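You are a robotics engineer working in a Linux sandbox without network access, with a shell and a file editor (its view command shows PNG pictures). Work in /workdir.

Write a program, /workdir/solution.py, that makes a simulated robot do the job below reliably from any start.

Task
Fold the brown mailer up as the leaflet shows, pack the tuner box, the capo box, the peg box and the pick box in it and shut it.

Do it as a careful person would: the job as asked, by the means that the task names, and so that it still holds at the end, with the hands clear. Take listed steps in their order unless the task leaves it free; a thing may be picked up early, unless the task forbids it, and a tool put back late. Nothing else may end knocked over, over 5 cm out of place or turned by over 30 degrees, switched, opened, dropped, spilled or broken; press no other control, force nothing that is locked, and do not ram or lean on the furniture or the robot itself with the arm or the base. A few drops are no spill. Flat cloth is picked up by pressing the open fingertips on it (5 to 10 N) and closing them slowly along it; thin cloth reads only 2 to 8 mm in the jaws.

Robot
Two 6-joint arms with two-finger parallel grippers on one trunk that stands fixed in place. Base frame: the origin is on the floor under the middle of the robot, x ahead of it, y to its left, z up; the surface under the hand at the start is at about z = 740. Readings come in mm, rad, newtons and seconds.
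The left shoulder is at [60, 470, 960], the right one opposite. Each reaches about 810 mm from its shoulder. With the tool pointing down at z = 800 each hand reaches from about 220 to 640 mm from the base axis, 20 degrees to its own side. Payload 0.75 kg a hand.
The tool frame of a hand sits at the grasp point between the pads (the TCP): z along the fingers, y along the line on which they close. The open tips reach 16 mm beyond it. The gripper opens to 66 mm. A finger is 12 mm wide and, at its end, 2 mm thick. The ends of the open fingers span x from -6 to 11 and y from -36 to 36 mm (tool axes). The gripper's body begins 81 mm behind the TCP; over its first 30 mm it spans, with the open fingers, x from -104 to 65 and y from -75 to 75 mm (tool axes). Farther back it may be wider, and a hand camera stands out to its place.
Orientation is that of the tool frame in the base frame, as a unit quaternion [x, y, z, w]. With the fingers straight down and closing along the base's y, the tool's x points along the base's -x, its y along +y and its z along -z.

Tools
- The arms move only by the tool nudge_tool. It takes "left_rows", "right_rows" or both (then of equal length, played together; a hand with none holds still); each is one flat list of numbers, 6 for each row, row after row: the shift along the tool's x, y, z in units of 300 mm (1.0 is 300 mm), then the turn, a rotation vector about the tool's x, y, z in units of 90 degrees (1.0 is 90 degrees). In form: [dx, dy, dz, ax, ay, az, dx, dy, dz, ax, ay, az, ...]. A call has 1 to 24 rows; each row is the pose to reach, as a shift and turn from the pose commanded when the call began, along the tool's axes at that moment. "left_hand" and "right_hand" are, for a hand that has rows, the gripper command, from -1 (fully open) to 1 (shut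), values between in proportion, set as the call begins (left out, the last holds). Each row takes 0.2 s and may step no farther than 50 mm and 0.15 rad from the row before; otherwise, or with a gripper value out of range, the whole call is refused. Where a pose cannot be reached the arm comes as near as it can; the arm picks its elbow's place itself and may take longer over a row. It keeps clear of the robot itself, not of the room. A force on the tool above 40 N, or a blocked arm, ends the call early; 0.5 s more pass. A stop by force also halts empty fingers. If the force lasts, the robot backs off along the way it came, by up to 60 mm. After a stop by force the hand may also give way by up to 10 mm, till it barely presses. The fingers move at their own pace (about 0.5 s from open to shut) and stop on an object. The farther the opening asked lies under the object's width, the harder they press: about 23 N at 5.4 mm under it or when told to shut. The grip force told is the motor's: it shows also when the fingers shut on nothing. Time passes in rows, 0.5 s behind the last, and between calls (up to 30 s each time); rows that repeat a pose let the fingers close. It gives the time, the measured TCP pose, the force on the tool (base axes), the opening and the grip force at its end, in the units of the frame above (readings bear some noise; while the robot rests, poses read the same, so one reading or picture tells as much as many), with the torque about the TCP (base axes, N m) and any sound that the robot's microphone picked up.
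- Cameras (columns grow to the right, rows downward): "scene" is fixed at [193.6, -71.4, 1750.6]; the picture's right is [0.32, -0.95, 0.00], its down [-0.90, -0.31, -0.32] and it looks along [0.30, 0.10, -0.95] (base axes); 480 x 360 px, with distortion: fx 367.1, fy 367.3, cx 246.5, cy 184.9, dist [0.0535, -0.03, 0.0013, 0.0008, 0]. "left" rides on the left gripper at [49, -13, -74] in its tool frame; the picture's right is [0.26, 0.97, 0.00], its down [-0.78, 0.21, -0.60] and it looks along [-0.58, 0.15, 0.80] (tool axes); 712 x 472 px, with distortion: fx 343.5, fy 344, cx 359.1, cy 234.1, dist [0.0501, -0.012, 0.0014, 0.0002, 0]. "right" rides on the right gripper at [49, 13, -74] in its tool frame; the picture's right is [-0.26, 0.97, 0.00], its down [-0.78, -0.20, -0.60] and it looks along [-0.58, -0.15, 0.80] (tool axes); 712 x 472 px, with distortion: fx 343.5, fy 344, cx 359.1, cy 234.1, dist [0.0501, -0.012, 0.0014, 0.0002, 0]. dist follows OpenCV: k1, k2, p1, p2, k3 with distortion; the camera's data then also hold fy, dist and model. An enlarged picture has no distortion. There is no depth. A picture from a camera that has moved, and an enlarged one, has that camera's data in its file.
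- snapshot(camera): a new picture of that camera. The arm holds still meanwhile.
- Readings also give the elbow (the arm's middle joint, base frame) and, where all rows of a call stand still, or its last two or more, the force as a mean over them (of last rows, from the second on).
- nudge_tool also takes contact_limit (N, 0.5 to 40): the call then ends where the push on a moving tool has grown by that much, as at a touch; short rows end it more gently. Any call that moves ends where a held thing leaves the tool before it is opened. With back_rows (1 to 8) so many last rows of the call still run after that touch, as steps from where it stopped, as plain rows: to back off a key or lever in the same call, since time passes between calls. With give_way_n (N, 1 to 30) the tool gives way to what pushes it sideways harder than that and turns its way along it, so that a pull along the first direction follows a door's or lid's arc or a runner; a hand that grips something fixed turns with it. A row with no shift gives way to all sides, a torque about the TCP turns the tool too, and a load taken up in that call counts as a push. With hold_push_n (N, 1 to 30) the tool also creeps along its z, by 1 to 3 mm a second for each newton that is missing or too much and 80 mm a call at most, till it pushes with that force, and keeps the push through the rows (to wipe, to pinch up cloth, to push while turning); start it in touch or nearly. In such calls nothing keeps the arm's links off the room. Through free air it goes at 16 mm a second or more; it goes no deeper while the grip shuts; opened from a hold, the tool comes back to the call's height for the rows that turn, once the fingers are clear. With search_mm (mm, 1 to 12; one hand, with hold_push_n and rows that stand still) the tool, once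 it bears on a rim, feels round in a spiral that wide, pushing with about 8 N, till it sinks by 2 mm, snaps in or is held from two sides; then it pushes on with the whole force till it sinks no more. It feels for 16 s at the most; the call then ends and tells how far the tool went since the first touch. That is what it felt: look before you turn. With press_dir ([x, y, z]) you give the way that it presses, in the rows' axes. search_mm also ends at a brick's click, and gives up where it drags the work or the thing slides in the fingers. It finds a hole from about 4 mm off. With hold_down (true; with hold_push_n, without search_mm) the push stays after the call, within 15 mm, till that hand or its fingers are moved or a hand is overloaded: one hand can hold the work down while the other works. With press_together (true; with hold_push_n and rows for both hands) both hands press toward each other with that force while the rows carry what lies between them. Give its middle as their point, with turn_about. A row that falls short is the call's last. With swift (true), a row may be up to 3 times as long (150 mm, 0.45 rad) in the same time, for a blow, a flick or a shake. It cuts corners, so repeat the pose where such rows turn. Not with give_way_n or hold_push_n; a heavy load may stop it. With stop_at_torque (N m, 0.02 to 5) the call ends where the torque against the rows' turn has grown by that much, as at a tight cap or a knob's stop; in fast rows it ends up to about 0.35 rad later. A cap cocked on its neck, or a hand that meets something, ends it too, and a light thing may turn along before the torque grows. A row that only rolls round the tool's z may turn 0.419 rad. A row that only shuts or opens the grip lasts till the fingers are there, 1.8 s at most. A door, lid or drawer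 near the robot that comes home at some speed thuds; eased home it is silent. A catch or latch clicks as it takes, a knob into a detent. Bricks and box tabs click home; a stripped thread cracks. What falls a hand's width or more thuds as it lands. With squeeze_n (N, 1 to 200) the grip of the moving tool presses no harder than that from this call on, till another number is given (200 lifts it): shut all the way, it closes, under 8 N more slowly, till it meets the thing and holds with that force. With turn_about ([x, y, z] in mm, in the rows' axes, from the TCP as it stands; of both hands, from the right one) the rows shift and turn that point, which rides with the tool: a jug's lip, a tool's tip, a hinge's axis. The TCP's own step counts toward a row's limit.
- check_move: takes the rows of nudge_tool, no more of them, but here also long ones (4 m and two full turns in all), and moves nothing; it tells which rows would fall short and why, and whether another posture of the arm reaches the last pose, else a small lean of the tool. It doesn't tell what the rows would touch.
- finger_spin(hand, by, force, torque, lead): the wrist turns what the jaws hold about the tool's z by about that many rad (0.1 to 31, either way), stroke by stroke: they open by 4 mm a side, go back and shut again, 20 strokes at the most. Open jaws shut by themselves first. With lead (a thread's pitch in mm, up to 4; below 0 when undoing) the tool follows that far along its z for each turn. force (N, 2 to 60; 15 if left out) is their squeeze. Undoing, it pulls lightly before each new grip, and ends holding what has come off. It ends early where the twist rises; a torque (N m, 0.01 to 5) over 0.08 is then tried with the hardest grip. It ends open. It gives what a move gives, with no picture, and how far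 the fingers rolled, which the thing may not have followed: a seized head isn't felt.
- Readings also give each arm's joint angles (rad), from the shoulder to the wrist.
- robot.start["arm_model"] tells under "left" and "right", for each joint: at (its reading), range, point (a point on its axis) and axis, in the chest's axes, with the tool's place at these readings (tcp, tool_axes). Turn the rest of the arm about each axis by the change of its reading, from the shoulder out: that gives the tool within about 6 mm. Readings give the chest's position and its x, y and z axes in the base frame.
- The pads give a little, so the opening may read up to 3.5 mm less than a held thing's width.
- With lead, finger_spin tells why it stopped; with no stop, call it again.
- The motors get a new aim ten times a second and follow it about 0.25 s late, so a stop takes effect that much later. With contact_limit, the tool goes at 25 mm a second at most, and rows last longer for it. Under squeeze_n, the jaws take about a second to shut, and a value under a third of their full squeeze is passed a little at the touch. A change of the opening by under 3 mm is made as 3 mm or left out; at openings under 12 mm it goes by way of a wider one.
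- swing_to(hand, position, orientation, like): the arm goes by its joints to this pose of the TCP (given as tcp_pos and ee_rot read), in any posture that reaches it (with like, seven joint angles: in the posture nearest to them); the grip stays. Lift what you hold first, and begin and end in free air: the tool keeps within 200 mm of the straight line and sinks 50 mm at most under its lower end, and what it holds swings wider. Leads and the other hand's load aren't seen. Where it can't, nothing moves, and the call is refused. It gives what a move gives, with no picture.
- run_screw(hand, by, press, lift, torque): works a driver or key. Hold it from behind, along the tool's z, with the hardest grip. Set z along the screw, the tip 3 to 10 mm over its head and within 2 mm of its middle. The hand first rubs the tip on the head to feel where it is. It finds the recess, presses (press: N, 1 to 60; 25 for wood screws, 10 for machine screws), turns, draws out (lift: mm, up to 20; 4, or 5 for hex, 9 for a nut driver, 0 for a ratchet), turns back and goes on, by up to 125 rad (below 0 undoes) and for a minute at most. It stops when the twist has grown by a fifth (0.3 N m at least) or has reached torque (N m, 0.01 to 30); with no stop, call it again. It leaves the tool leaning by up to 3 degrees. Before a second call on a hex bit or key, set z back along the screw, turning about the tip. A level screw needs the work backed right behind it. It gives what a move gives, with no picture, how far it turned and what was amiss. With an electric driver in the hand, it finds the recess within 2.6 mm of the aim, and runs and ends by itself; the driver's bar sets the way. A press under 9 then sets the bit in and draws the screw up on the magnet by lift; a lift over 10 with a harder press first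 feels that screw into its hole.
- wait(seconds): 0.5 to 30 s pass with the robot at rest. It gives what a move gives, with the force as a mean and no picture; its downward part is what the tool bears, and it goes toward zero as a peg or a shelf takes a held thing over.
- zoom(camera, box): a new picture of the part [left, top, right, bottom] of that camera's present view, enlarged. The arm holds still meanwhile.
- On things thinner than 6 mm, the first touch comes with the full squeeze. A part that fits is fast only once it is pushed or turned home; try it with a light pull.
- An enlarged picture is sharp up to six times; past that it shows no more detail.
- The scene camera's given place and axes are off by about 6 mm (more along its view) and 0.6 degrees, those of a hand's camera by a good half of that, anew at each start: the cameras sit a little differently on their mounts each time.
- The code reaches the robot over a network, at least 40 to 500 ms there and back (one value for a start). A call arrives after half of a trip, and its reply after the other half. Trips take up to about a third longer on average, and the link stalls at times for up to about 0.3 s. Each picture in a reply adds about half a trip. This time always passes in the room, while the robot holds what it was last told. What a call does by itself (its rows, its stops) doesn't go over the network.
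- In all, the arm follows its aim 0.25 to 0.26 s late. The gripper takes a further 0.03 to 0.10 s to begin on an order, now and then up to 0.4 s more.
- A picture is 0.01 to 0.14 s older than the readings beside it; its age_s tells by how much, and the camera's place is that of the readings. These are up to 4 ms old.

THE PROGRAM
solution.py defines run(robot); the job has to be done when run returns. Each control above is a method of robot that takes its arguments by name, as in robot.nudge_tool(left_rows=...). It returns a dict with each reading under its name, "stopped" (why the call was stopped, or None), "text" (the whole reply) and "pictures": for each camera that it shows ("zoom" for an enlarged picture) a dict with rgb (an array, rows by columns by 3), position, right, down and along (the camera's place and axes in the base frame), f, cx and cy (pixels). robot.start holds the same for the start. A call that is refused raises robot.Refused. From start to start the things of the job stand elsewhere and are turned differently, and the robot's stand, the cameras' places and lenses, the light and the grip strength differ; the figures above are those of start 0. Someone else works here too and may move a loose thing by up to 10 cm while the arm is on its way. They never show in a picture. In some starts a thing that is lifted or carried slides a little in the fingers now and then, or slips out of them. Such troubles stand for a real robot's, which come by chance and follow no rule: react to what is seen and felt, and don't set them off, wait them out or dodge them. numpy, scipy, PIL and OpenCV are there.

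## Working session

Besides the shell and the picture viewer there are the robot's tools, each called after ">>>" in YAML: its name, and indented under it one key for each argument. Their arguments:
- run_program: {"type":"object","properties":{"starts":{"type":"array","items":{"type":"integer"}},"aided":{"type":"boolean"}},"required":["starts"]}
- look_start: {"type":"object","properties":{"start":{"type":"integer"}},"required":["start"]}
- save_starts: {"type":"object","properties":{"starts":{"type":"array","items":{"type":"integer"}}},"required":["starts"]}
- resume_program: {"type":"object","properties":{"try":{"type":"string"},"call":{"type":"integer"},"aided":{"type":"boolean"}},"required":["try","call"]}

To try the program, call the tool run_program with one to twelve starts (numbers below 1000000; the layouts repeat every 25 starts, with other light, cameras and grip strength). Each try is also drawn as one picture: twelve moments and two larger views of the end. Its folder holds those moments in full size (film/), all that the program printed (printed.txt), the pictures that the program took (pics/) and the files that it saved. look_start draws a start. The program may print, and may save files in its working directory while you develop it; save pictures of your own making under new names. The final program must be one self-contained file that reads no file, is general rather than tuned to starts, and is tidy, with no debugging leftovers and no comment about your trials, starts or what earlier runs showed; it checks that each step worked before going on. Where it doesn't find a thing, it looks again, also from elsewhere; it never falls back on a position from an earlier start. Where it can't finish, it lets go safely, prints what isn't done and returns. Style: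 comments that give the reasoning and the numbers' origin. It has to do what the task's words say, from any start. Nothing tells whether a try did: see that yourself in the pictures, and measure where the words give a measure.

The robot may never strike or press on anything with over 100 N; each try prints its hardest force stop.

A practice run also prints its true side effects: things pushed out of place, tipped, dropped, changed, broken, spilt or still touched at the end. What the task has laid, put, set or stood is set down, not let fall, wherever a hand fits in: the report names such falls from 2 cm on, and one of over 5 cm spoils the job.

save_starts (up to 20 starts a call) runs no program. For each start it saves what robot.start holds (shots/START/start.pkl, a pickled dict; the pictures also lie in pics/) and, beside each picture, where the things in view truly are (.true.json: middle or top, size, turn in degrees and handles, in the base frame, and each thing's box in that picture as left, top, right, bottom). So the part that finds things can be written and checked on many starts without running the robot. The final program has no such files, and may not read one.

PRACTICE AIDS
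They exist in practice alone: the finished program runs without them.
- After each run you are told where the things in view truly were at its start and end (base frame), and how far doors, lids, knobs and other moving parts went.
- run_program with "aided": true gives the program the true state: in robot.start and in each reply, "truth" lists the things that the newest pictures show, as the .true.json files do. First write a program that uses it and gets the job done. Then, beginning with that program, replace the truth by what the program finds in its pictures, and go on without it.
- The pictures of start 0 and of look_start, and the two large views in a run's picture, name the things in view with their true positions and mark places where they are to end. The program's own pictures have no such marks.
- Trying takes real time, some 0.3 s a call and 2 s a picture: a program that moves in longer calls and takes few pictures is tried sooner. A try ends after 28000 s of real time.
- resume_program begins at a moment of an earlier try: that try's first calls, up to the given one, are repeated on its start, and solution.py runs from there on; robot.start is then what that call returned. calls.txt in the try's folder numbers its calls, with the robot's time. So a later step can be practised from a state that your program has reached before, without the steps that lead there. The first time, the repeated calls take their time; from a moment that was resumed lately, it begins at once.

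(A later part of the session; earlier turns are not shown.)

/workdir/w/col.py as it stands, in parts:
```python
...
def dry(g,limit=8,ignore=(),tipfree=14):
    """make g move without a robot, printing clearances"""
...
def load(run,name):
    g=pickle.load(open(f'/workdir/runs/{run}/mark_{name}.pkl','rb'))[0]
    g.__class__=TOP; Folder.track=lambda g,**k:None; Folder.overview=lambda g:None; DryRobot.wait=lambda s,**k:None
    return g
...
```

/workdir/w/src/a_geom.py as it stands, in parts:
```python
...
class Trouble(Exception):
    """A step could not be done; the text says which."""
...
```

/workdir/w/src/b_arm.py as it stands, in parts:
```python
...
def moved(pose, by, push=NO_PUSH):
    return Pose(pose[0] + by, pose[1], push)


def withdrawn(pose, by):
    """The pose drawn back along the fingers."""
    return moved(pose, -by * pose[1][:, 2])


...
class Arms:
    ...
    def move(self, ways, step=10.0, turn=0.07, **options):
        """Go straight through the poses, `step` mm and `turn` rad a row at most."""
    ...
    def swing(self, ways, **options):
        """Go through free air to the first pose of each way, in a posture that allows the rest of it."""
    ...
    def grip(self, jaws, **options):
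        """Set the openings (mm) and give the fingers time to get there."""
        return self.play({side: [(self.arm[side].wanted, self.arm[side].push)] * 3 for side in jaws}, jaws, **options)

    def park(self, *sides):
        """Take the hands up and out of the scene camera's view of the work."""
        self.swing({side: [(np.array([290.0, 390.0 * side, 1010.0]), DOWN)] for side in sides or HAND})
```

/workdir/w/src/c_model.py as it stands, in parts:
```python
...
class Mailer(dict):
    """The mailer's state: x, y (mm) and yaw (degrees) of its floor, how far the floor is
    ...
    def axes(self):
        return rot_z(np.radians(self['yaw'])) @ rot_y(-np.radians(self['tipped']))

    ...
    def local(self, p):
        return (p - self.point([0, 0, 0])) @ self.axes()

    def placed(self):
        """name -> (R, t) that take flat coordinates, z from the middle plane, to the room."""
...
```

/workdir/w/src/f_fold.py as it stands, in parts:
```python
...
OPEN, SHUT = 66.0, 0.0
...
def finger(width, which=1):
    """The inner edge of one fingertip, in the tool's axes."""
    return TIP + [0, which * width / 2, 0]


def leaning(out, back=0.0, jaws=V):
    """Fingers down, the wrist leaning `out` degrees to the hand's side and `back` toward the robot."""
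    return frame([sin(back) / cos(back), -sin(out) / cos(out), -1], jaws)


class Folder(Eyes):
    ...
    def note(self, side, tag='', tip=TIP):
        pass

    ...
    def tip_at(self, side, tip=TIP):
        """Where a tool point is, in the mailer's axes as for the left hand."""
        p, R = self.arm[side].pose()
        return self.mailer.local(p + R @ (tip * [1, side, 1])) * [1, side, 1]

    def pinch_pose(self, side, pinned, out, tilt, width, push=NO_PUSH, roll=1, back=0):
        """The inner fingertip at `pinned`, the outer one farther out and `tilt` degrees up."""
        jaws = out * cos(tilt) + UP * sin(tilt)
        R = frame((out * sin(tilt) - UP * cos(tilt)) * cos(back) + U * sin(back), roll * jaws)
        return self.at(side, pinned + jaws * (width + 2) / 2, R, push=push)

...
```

```bash
cd /workdir; cut -c1-210 runs/043_start12/printed.txt | head -26
```

```text
169 down l tip [ -4.6 185.1   2.8] lag [ 1.6 -0.5 -1.2] F [-2.  3. 20.] w 63.0 sq 0.1 back=68 bEL=74 bER=76 front=66 fEL=78 fER=79 @365,-2,-1
171 pinched l tip [ -4.8 183.8   2.4] lag [ 1.8  0.8 -0.9] F [ 0. -0. 22.] w 60.1 sq 7.0 back=68 bEL=74 bER=76 front=66 fEL=78 fER=79 @365,-2,-1
172 up l tip [ -4.9 177.9  16.4] lag [1.9 1.5 1.2] F [-0.  8. 21.] w 55.0 sq 6.8 back=68 bEL=74 bER=76 front=67 fEL=81 fER=79 inL=26 topL=3 @365,-2,-1
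173 level l tip [ -5.  185.5   2.5] lag [ 2.  -0.9 -0.9] F [ 1. -1. 19.] w 63.0 sq 0.0 back=68 bEL=74 bER=76 front=67 fEL=78 fER=79 inL=7 @365,-2,-1
175 pinched l tip [ -5.  186.2   2.4] lag [ 2.  -1.6 -0.8] F [-2.  1. 18.] w 60.6 sq 7.3 back=68 bEL=74 bER=76 front=67 fEL=78 fER=79 inL=7 @365,-2,-1
176 up l tip [ -4.9 179.1  16.1] lag [1.9 0.5 1.6] F [-2. 12. 18.] w 53.1 sq 7.6 back=68 bEL=74 bER=76 front=67 fEL=79 fER=79 inL=32 @365,-2,-1
177 level l tip [ -4.7 186.9   2.3] lag [ 1.7 -2.2 -0.7] F [ 0.  1. 22.] w 62.2 sq 0.1 back=68 bEL=74 bER=76 front=67 fEL=78 fER=79 inL=11 topL=-1 @365,-2,-1
179  TRUE back=68 bEL=74 bER=76 front=67 fEL=78 inL=11 @365,-2,-1
== mark creased call 179
181 planted l tip [ -4.5 218.8   1.8] lag [ 1.5 -0.5 -0.3] F [-5.  4. 10.] w 64.4 sq 0.0 back=68 bEL=74 bER=76 front=67 fEL=78 inL=11 @366,-2,-1
182 dragged r tip [-15.8 -13.6   3.2] lag [ 1.8 -1.4 -0.2] F [-0.  0. 10.] w 0.0 sq 16.3 back=68 bEL=74 bER=76 front=67 fEL=78 inL=11 @366,13,-1
183 under l tip [ -4.2 203.3   5.8] lag [ 1.2  3.  -1.3] F [ 1. -0. -2.] w 65.9 sq 0.0 back=68 bEL=74 bER=76 front=67 fEL=78 inL=12 outL=1 @366,13,-1
184 lift l tip [ -3.5 196.7  23.3] lag [ 0.5  3.  -0.8] F [ 1. -0. -4.] w 65.9 sq 0.0 back=68 bEL=74 bER=76 front=67 fEL=78 inL=16 outL=7 topL=4 @366,13,-1
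185 lift l tip [ -4.6 184.9  48.8] lag [ 1.6  3.5 -2.2] F [-1.  1. -1.] w 65.9 sq 0.1 back=68 bEL=74 bER=76 front=67 fEL=78 inL=20 outL=18 topL=7 @366,13,-1
186 lift l tip [ -4.3 161.1  74.7] lag [ 1.3  3.2 -0.5] F [ 2. -0. -1.] w 65.9 sq 0.1 back=68 bEL=74 bER=76 front=67 fEL=78 inL=24 outL=36 topL=9 @366,13,-1
187 lift l tip [ -6.9 136.3  90.3] lag [3.9 0.2 1.6] F [-3.  2. -3.] w 65.9 sq 0.0 back=68 bEL=74 bER=76 front=67 fEL=78 inL=22 outL=54 topL=8 @366,13,-1
188 lift l tip [ -7.3 106.4  98.2] lag [4.3 1.1 1.3] F [-1.  2.  0.] w 65.9 sq 0.1 back=68 bEL=82 bER=76 front=67 fEL=82 inL=21 outL=74 topL=7 @366,13,-1
189 let go l tip [ -2.9 250.   99. ] lag [-0.1  0.   1. ] F [ 1.  0. -2.] w 65.9 sq 0.0 back=68 bEL=74 bER=76 front=67 fEL=78 inL=13 outL=35 topL=1 @366,13,-1
191 behind l tip [ -3.4 214.7  42.1] lag [ 0.4  0.3 -0.1] F [-0. -1. -2.] w 56.3 sq 0.0 back=68 bEL=74 bER=76 front=67 fEL=78 inL=13 outL=35 topL=1 @366,12,-1
192 roll l tip [ -4.4 158.8  74.4] lag [ 1.4  6.1 -3.1] F [-2.  2.  0.] w 56.1 sq 0.0 back=68 bEL=74 bER=76 front=67 fEL=78 inL=16 outL=52 topL=4 @366,12,-1
193 roll l tip [ -6.4 120.8  94.4] lag [ 3.4  6.6 -1.7] F [0. 1. 0.] w 56.1 sq 0.1 back=68 bEL=80 bER=76 front=67 fEL=79 inL=18 outL=68 topL=5 @366,12,-1
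194 roll l tip [-7.1 84.5 95.9] lag [4.1 4.4 0.6] F [1. 0. 0.] w 56.1 sq 0.1 back=68 bEL=89 bER=76 front=67 fEL=89 inL=19 outL=89 topL=6 @366,12,-1
195 roll l tip [-7.2 59.9 84.5] lag [4.2 0.5 3.5] F [-1.  2.  1.] w 56.0 sq 0.2 back=68 bEL=110 bER=76 front=67 fEL=109 inL=31 outL=98 topL=16 @366,12,-1
196 roll l tip [-7.  54.2 76.1] lag [4.  0.2 2.3] F [-4.  5.  3.] w 56.4 sq 0.4 back=68 bEL=110 bER=76 front=67 fEL=110 inL=33 outL=97 topL=30 @366,12,-1
197 roll l tip [-6.8 51.5 66.9] lag [ 3.8 -0.3  2.1] F [-0. -1.  2.] w 56.4 sq 0.3 back=68 bEL=111 bER=76 front=67 fEL=111 inL=39 outL=97 topL=40 @366,12,-1
201 pinch l tip [-5.1 51.6 54.7] lag [ 2.1 -1.9  1.4] F [-1. -0.  4.] w 53.3 sq 0.1 back=68 bEL=110 bER=76 front=67 fEL=110 inL=57 outL=96 topL=47 @367,12,-1
```

View /workdir/runs/043_start12/film.png

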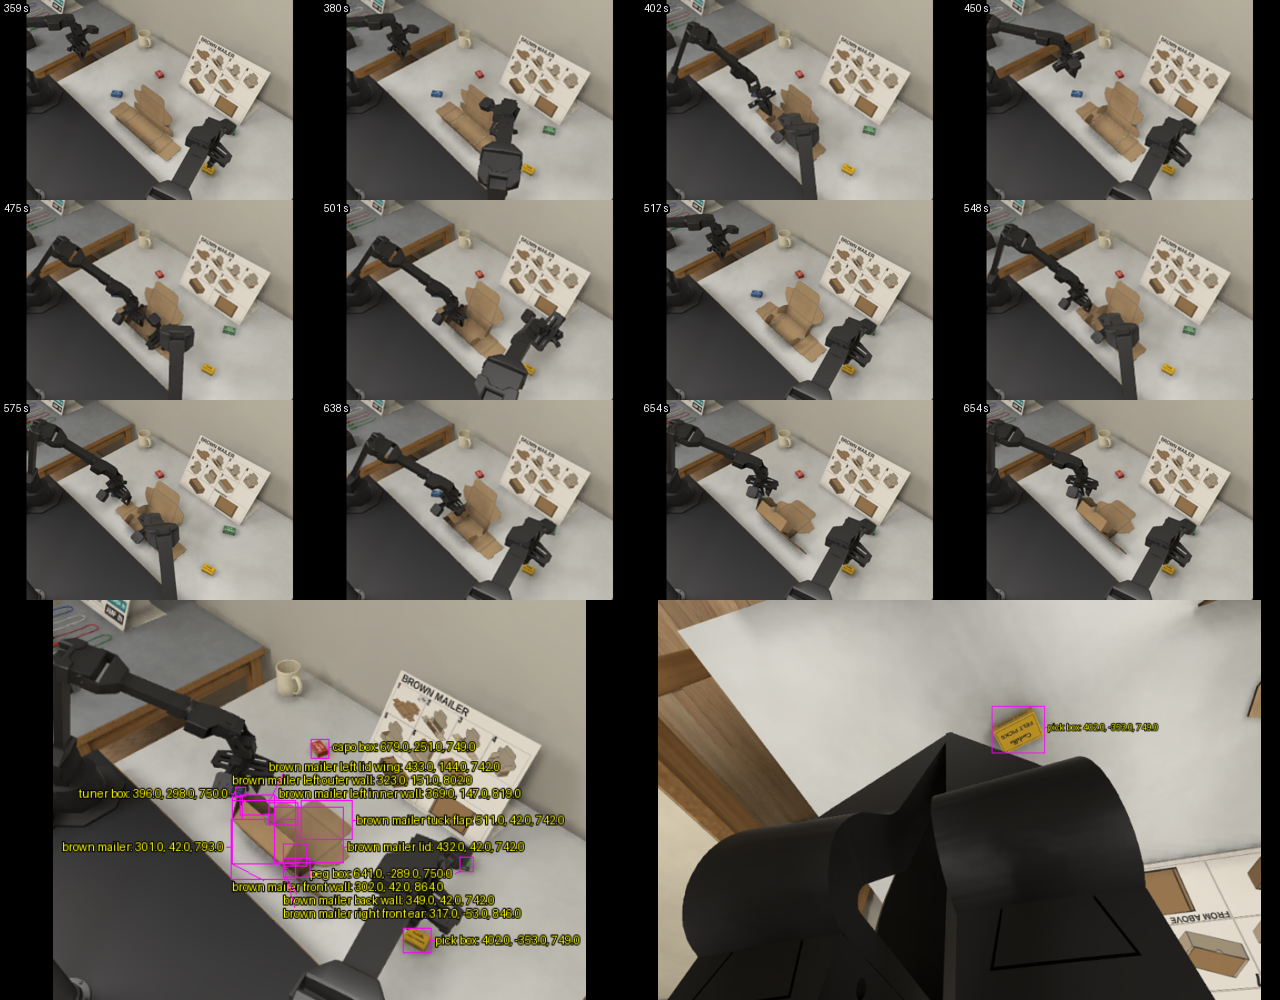

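```bash
cd /workdir/w
cat > src/g_sides.py <<'E'
from f_fold import *
# --------------------------------------------------------------------------
# The ears and the rolled side walls.
# --------------------------------------------------------------------------
PIN = np.array([-14.0, 28.0, 0.0])
ALONG = -3.0


def spot(panel, flat, **angles):
    """Where a point of the flat blank gets to at these fold angles, in the mailer's axes."""
    R, t = Mailer(angles).placed()[panel]
    return R @ flat + t - TABLE * UP


def side_folds(outer, rolled, tag='L'):
    top = rolled * (0.2 + rolled / 600)
    return {'outer' + tag: outer, 'top' + tag: top, 'inner' + tag: rolled - top}


def on_inner_wall(outer, rolled, r, depth=-CARD / 2):
    """A point on the outside of the left inner wall, r from its crease, and the way a finger pushes there."""
    flat, folds = np.array([ALONG, INNER_V + r, depth]), side_folds(outer, rolled)
    at = spot('innerL', flat, **folds)
    return at, spot('innerL', flat + UP, **folds) - at


class Sides(Folder):

    def pin(self, side):
        """Hold the mailer down on its floor, from above and clear of all walls."""
        R = leaning(17, 6, -V)
        way = [self.at(side, PIN + by, R, push=-f * UP)
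               for by, f in (([-6, 40, 130], 0), (15 * UP, 0), (CARD * UP, 0), (CARD * UP, 9))]
        self.swing({side: way}, jaws={side: SHUT})
        self.move({side: way[1:]}, step=14)

    def unpin(self, side):
        now, out = self.arm[side].aim(), self.mailer.axes() @ [-6, 40 * side, 130]
        self.move({side: [moved(now, by) for by in (0, 12 * UP, out)]}, step=20)

    def ear_way(self, side, wall):
        """The way in to an ear, its sweep, and the way out."""
        ear = wall + 'earL'
        if wall == 'front':
            u, jaws, leans = -WALL_U - 27, U, ((0, 47, -3), (150, 45, -5))
        else:
            u, jaws, leans = WALL_U + 30, -V, ((0, 45, -25), (60, 48, 10), (110, 42, 33), (150, 38, 38))
        angles, outs, backs = np.array(leans).T

        def pose(angle, gap=3, push=0):
            flat = np.array([u, EAR_V + 38, -CARD / 2 - gap])
            folds = {wall: self.mailer[wall], ear: angle}
            at = spot(ear, flat, **folds)
            R = leaning(np.interp(angle, angles, outs), np.interp(angle, angles, backs), jaws)
            return self.at(side, at, R, push=push * (spot(ear, flat + UP, **folds) - at))

        back = [pose(a) for a in (130, 110, 85, 60)]
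        return ([withdrawn(pose(0, 25), 70), pose(0, 25)], [pose(a, push=1.5) for a in np.linspace(0, 150, 9)],
                back + [withdrawn(back[-1], 70)])

    def fold_ears(self, side):
        ways = {wall: self.ear_way(side, wall) for wall in ('front', 'back')}
        self.swing({side: [pose for way in ways.values() for part in way for pose in part]}, jaws={side: SHUT})
        for wall, (way_in, sweep, way_out) in ways.items():
            self.move({side: way_in}, step=16, turn=0.1)
            self.note(side, 'at ear')
            self.move({side: sweep}, step=8)
            self.note(side, 'ear')
            self.robot.wait(seconds=1.5)
            self.mailer[wall + 'ear' + TAG[side]] = 84
            self.mailer[wall] = 68
            self.move({side: way_out}, step=14)

    def stand_walls(self, side):
        """Folding the ears has pushed the end walls outward: push them upright again."""
        ways = {}
        for wall, sign, R, v, gaps in (('back', 1, leaning(45, -25, -V), 78, (42, 2)), ('front', -1, leaning(47, -3, U), 76, (34, 8))):
            far, near = (self.at(side, (sign * (WALL_U + CARD / 2 + gap), v, 40), R, push=-f * sign * U) for gap, f in zip(gaps, (0, 2)))
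            ways[wall] = [withdrawn(far, 120), far, near, far, withdrawn(far, 120)]
        self.swing({side: ways['back'] + ways['front']}, jaws={side: SHUT})
        for wall, way in ways.items():
            self.move({side: way[:2]}, step=16, turn=0.1)
            self.note(side, 'behind wall')
            self.mailer[wall] = 90
            self.move({side: way[2:3]}, step=6)
            self.note(side, 'stood')
            self.mailer[wall] = 84
            self.move({side: way[3:]}, step=16)

    def crease_inner_wall(self, side, times=2):
        """Pinch the flat inner wall between its crease and its edge and tilt it, so that it stays ajar."""
        r, press = EDGE_V - INNER_V, -13 * UP

        def pose(tilt, width, push=press, z=0):
            return self.pinch_pose(side, np.array([ALONG, INNER_V - 5, CARD + z]), V, tilt, width, push, -1, 9)

        wide = r + 9
        way = [pose(-2.5, wide, NO_PUSH, z) for z in (80, 9, 0)] + [pose(-2.5, wide)]
        self.swing({side: way}, jaws={side: wide})
        self.move({side: way[1:]}, step=10)
        self.note(side, 'down')
        for _ in range(times):
            self.grip({side: r - 12}, squeeze_n=8.5)
            self.grip({side: r - 12})
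            self.note(side, 'pinched')
            width = self.arm[side].width
            self.move({side: [pose(t, width, press - 3 * V) for t in (8, 18, 28)]}, turn=0.05)
            self.note(side, 'up')
            self.move({side: [pose(t, wide) for t in (12, -2.5)]}, jaws={side: wide})
            self.note(side, 'level')
        self.move({side: [pose(-2.5, wide, NO_PUSH, z) for z in (0, 60)]}, step=15, jaws={side: OPEN})
        self.mailer.update(side_folds(0, 10, TAG[side]))

    def bend_inner_wall(self, side):
        """Get a finger under the inner wall, grip its edge and fold it up."""
        width, lean = 26, 47
        lower, R = finger(width + 2, 1), leaning(lean, 0, V)
        plant = [self.at(side, (ALONG, EDGE_V + v, z), R, lower, -f * UP) for v, z, f in ((20, 60, 0), (7, 9, 0), (7, 1.5, 0), (7, 1.5, 2))]

        def held(outer, rolled, push=NO_PUSH, short=0):
            return self.at(side, on_inner_wall(outer, rolled, 45 + short, 0)[0], leaning(np.clip(90 - outer - rolled, 4, lean), 0, V), push=push)

        folds = ((10, 45), (12, 60), (12, 75), (12, 90))
        self.swing({side: plant + [held(*f) for f in folds]}, jaws={side: width})
        self.move({side: plant[1:]})
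        self.note(side, 'planted', lower)
        over, pinned = self.mailer.axes() @ V * side, self.arm[-side].aim()
        self.move({-side: [moved(pinned, by * over, pinned.push + f * over) for by, f in ((0, 5), (16, 5), (15, 0))]}, step=4)
        self.note(-side, 'dragged')
        self.mailer['x'] += 16 * over[0]
        self.mailer['y'] += 16 * over[1]
        self.mailer.update(side_folds(6, 18, TAG[side]))
        self.move({side: [moved(plant[-1], 3 * UP, 2 * UP - over), self.at(side, on_inner_wall(6, 18, 43)[0], R, lower, UP - V)]}, step=6)
        self.note(side, 'under', lower)
        self.mailer.update(side_folds(8, 28, TAG[side]))
        self.grip({side: SHUT}, squeeze_n=200)
        self.note(side, 'gripped')
        for f in folds:
            self.mailer.update(side_folds(*f, TAG[side]))
            self.move({side: [held(*f, -3 * V - UP)]}, step=6)
            self.note(side, 'bent')
        self.robot.wait(seconds=3)
        self.mailer.update(side_folds(8, 55, TAG[side]))
        self.move({side: [held(10, 75), held(8, 58)]})
        self.grip({side: 30})
        self.move({side: [held(8, 58, short=50)]}, step=15)
        self.note(side, 'let go')

    def roll_side(self, side):
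        def pose(outer, rolled, r, lean, width, push):
            at, normal = on_inner_wall(outer, rolled, r)
            self.mailer.update(side_folds(outer, rolled, TAG[side]))
            return self.at(side, at, leaning(lean, 9, -V), finger(width + 2, 1), push * normal)

        upper, R = finger(56 + 2, 1), leaning(12, 7, -V)
        behind = [self.at(side, (ALONG, 212, z), R, upper) for z in (120, 36)]
        self.swing({side: behind + [self.at(side, (ALONG, 90, 12), leaning(-4, 9, -V))]}, jaws={side: 56})
        self.move({side: behind[1:]}, step=14)
        self.note(side, 'behind', upper)
        for outer, rolled, lean in ((15, 58, 14), (35, 60, 16), (55, 62, 18), (72, 64, 20), (83, 70, 16), (86, 84, 10)):
            self.move({side: [pose(outer, rolled, 38, lean, 56, 2.5)]}, step=8)
            self.note(side, 'roll', upper)
        self.unpin(-side)
        self.park(-side)
        for outer, rolled, r, lean, gap in ((87, 102, 39, 6, 11), (88, 115, 41, 2, 5), (89, 130, 43, -2, 2), (89, 145, 44, -3, 2), (89, 160, 45, -3, 2)):
            width = OUTER_V + CARD / 2 + gap - on_inner_wall(90, rolled, r)[0][1] - 2
            self.move({side: [pose(outer, rolled, r, lean, width, 3)]}, step=5, jaws={side: width}, squeeze_n=200)
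            self.note(side, 'pinch', finger(width + 2, 1))
            if self.tip_at(side)[2] > self.mailer.local(self.arm[side].aim().p)[2] - 16 + 8:
                raise Trouble('jam')
        self.mailer.update(side_folds(90, 180, TAG[side]))
        R = leaning(-3, 9, -V)
        self.move({side: [self.at(side, (ALONG, 90, 12), R)]}, step=4, jaws={side: SHUT})
        self.grip({side: SHUT})
        self.note(side, 'shut')
        self.grip({side: 40})
        self.note(side, 'opened')
        self.move({side: [self.at(side, (-15, 90, 100), leaning(0, 9, -V))]}, step=14)
        self.note(side, 'off')
E
cat > t1.py <<'E'
from col import *
g=dry(load('042_start12','ears'),ignore=('floor','table'),tipfree=12,limit=9); g.mailer.update(front=66,back=68,lid=0,frontearL=80,frontearR=80,backearL=80,backearR=80)
g.pin(RIGHT); g.stand_walls(LEFT); g.crease_inner_wall(LEFT,1); g.bend_inner_wall(LEFT); g.roll_side(LEFT); g.park(LEFT)
E
python t1.py
```

```text
pin:34 n=29    
pin:35 n=12    
stand_walls:80 n=34   q4=0.04 
stand_walls:82 n=9 Lf+/wingL:-3@8 Lf-/wingL:-1@8 Lbar/wingL:2@8 Lbar/flap:4@8 Lbar/lid:7@8 Lf+/lid:8@8   
stand_walls:85 n=7 Lf-/backearL:-5@6 Lf-/back:-5@6 Lf+/back:-3@6 Lf+/wingL:-3@6 Lf+/lid:-2@6 Lf-/wingL:-0@6   
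stand_walls:88 n=11 Lf-/wingL:-0@0 Lf+/wingL:1@0 Lf-/back:3@0 Lf-/backearL:3@0 Lf+/backearL:3@0 Lf+/back:3@0   
stand_walls:82 n=23 Lf+/front:-1@22 Lf+/frontearL:-0@22   
stand_walls:85 n=5 Lf+/front:-5@4 Lf+/frontearL:-5@4 Rf+/front:4@0 Rf-/front:6@0 Lf-/front:9@4 Lf-/frontearL:9@4   
stand_walls:88 n=10 Lf+/front:1@0 Lf+/frontearL:2@0   
crease_inner_wall:99 n=25   q4=0.01 
crease_inner_wall:100 n=12    
crease_inner_wall:103 n=3    
crease_inner_wall:104 n=3    
crease_inner_wall:107 n=12 Lf+/frontearL:-7@11 Lf+/backearL:-3@11 Lbar/frontearL:9@11   
crease_inner_wall:109 n=8 Lf+/frontearL:-10@0 Lf+/backearL:-4@0 Lf+/outerL:7@0   
crease_inner_wall:111 n=8    
bend_inner_wall:124 n=30    
bend_inner_wall:125 n=8    
bend_inner_wall:128 n=6    
bend_inner_wall:133 n=5 Lf+/innerL:6@2 Lf-/innerL:8@0 Rf+/frontearR:8@0   
bend_inner_wall:136 n=3 Lf+/innerL:-3@0 Lf-/innerL:2@0 Rf+/frontearR:8@0   
bend_inner_wall:140 n=4 Lf-/innerL:1@0 Rf+/frontearR:8@0   
bend_inner_wall:140 n=5 Rf+/frontearR:8@0   
bend_inner_wall:140 n=4 Rf+/frontearR:8@0   
bend_inner_wall:140 n=3 Rf+/frontearR:8@0   
bend_inner_wall:144 n=7 Rf+/frontearR:8@0   
bend_inner_wall:145 n=3 Rf+/frontearR:8@0   
bend_inner_wall:146 n=4 Rf+/frontearR:8@0   
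roll_side:157 n=30 Rf+/frontearR:8@0   
roll_side:158 n=7 Rf+/frontearR:8@0   
roll_side:161 n=7 Lf+/innerL:-2@6 Rf+/frontearR:8@0   
roll_side:161 n=4 Lf+/innerL:-3@3 Rf+/frontearR:8@0   
roll_side:161 n=4 Lf+/innerL:4@3 Rf+/frontearR:8@0   
roll_side:161 n=4 Rf+/frontearR:8@0   
roll_side:161 n=3 Rf+/frontearR:8@0   
roll_side:161 n=2 Rf+/frontearR:8@0   
unpin:39 n=10 Rf+/frontearR:8@0   
roll_side:164 n=29    
roll_side:167 n=3    
roll_side:167 n=3 Lf-/outerL:5@2 Lf-/topL:5@2   
roll_side:167 n=3 Lf-/frontearL:0@2 Lf-/outerL:2@2 Lf-/topL:2@2 Lf-/innerL:7@2   
roll_side:167 n=3 Lf-/frontearL:-5@0 Lf-/outerL:-1@0 Lf-/topL:-1@0 Lf-/backearL:3@2 Lf-/innerL:5@0   
roll_side:167 n=2 Lf-/frontearL:-6@0 Lf-/outerL:-1@0 Lf-/topL:-1@0 Lf-/backearL:2@1 Lf+/innerL:5@1 Lf-/innerL:6@0   
roll_side:173 n=3 Lf-/frontearL:-9@2 Lf-/outerL:-8@0 Lf-/topL:-8@0 Lf+/innerL:-3@2 Lf-/innerL:-2@0 Lf-/backearL:0@2   
roll_side:174 n=3 Lf-/frontearL:-9@0 Lf-/outerL:-4@0 Lf-/topL:-3@0 Lf+/innerL:-3@0 Lf-/backearL:0@0 Lf+/topL:1@0   
roll_side:176 n=3    
roll_side:178 n=7    
<module>:3 n=29    
```

```bash
cd /workdir; wc -l w/src/*.py w/*.py; cat solution.py
```

```text
   66 w/src/a_geom.py
  271 w/src/b_arm.py
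   93 w/src/c_model.py
  213 w/src/d_see.py
  140 w/src/e_look.py
  196 w/src/f_fold.py
  179 w/src/g_sides.py
   41 w/base.py
  119 w/col.py
   45 w/dev.py
   91 w/dv.py
   68 w/flat.py
   31 w/kin.py
   14 w/mo.py
   49 w/model.py
   13 w/mont.py
  116 w/rig.py
    3 w/t1.py
    7 w/t2.py
   11 w/tb.py
   26 w/top.py
 1792 total
import sys
sys.path.insert(0,'/workdir/w')
from col import *
def run(robot):
    g,_=resumed(robot,'042_start12','ears')
    g.pin(RIGHT); g.crease_inner_wall(LEFT); full(g); mark(g,'creased')
    g.raise_side(LEFT); g.roll_side(LEFT); g.park(); seen(g); full(g); mark(g,'left')
```

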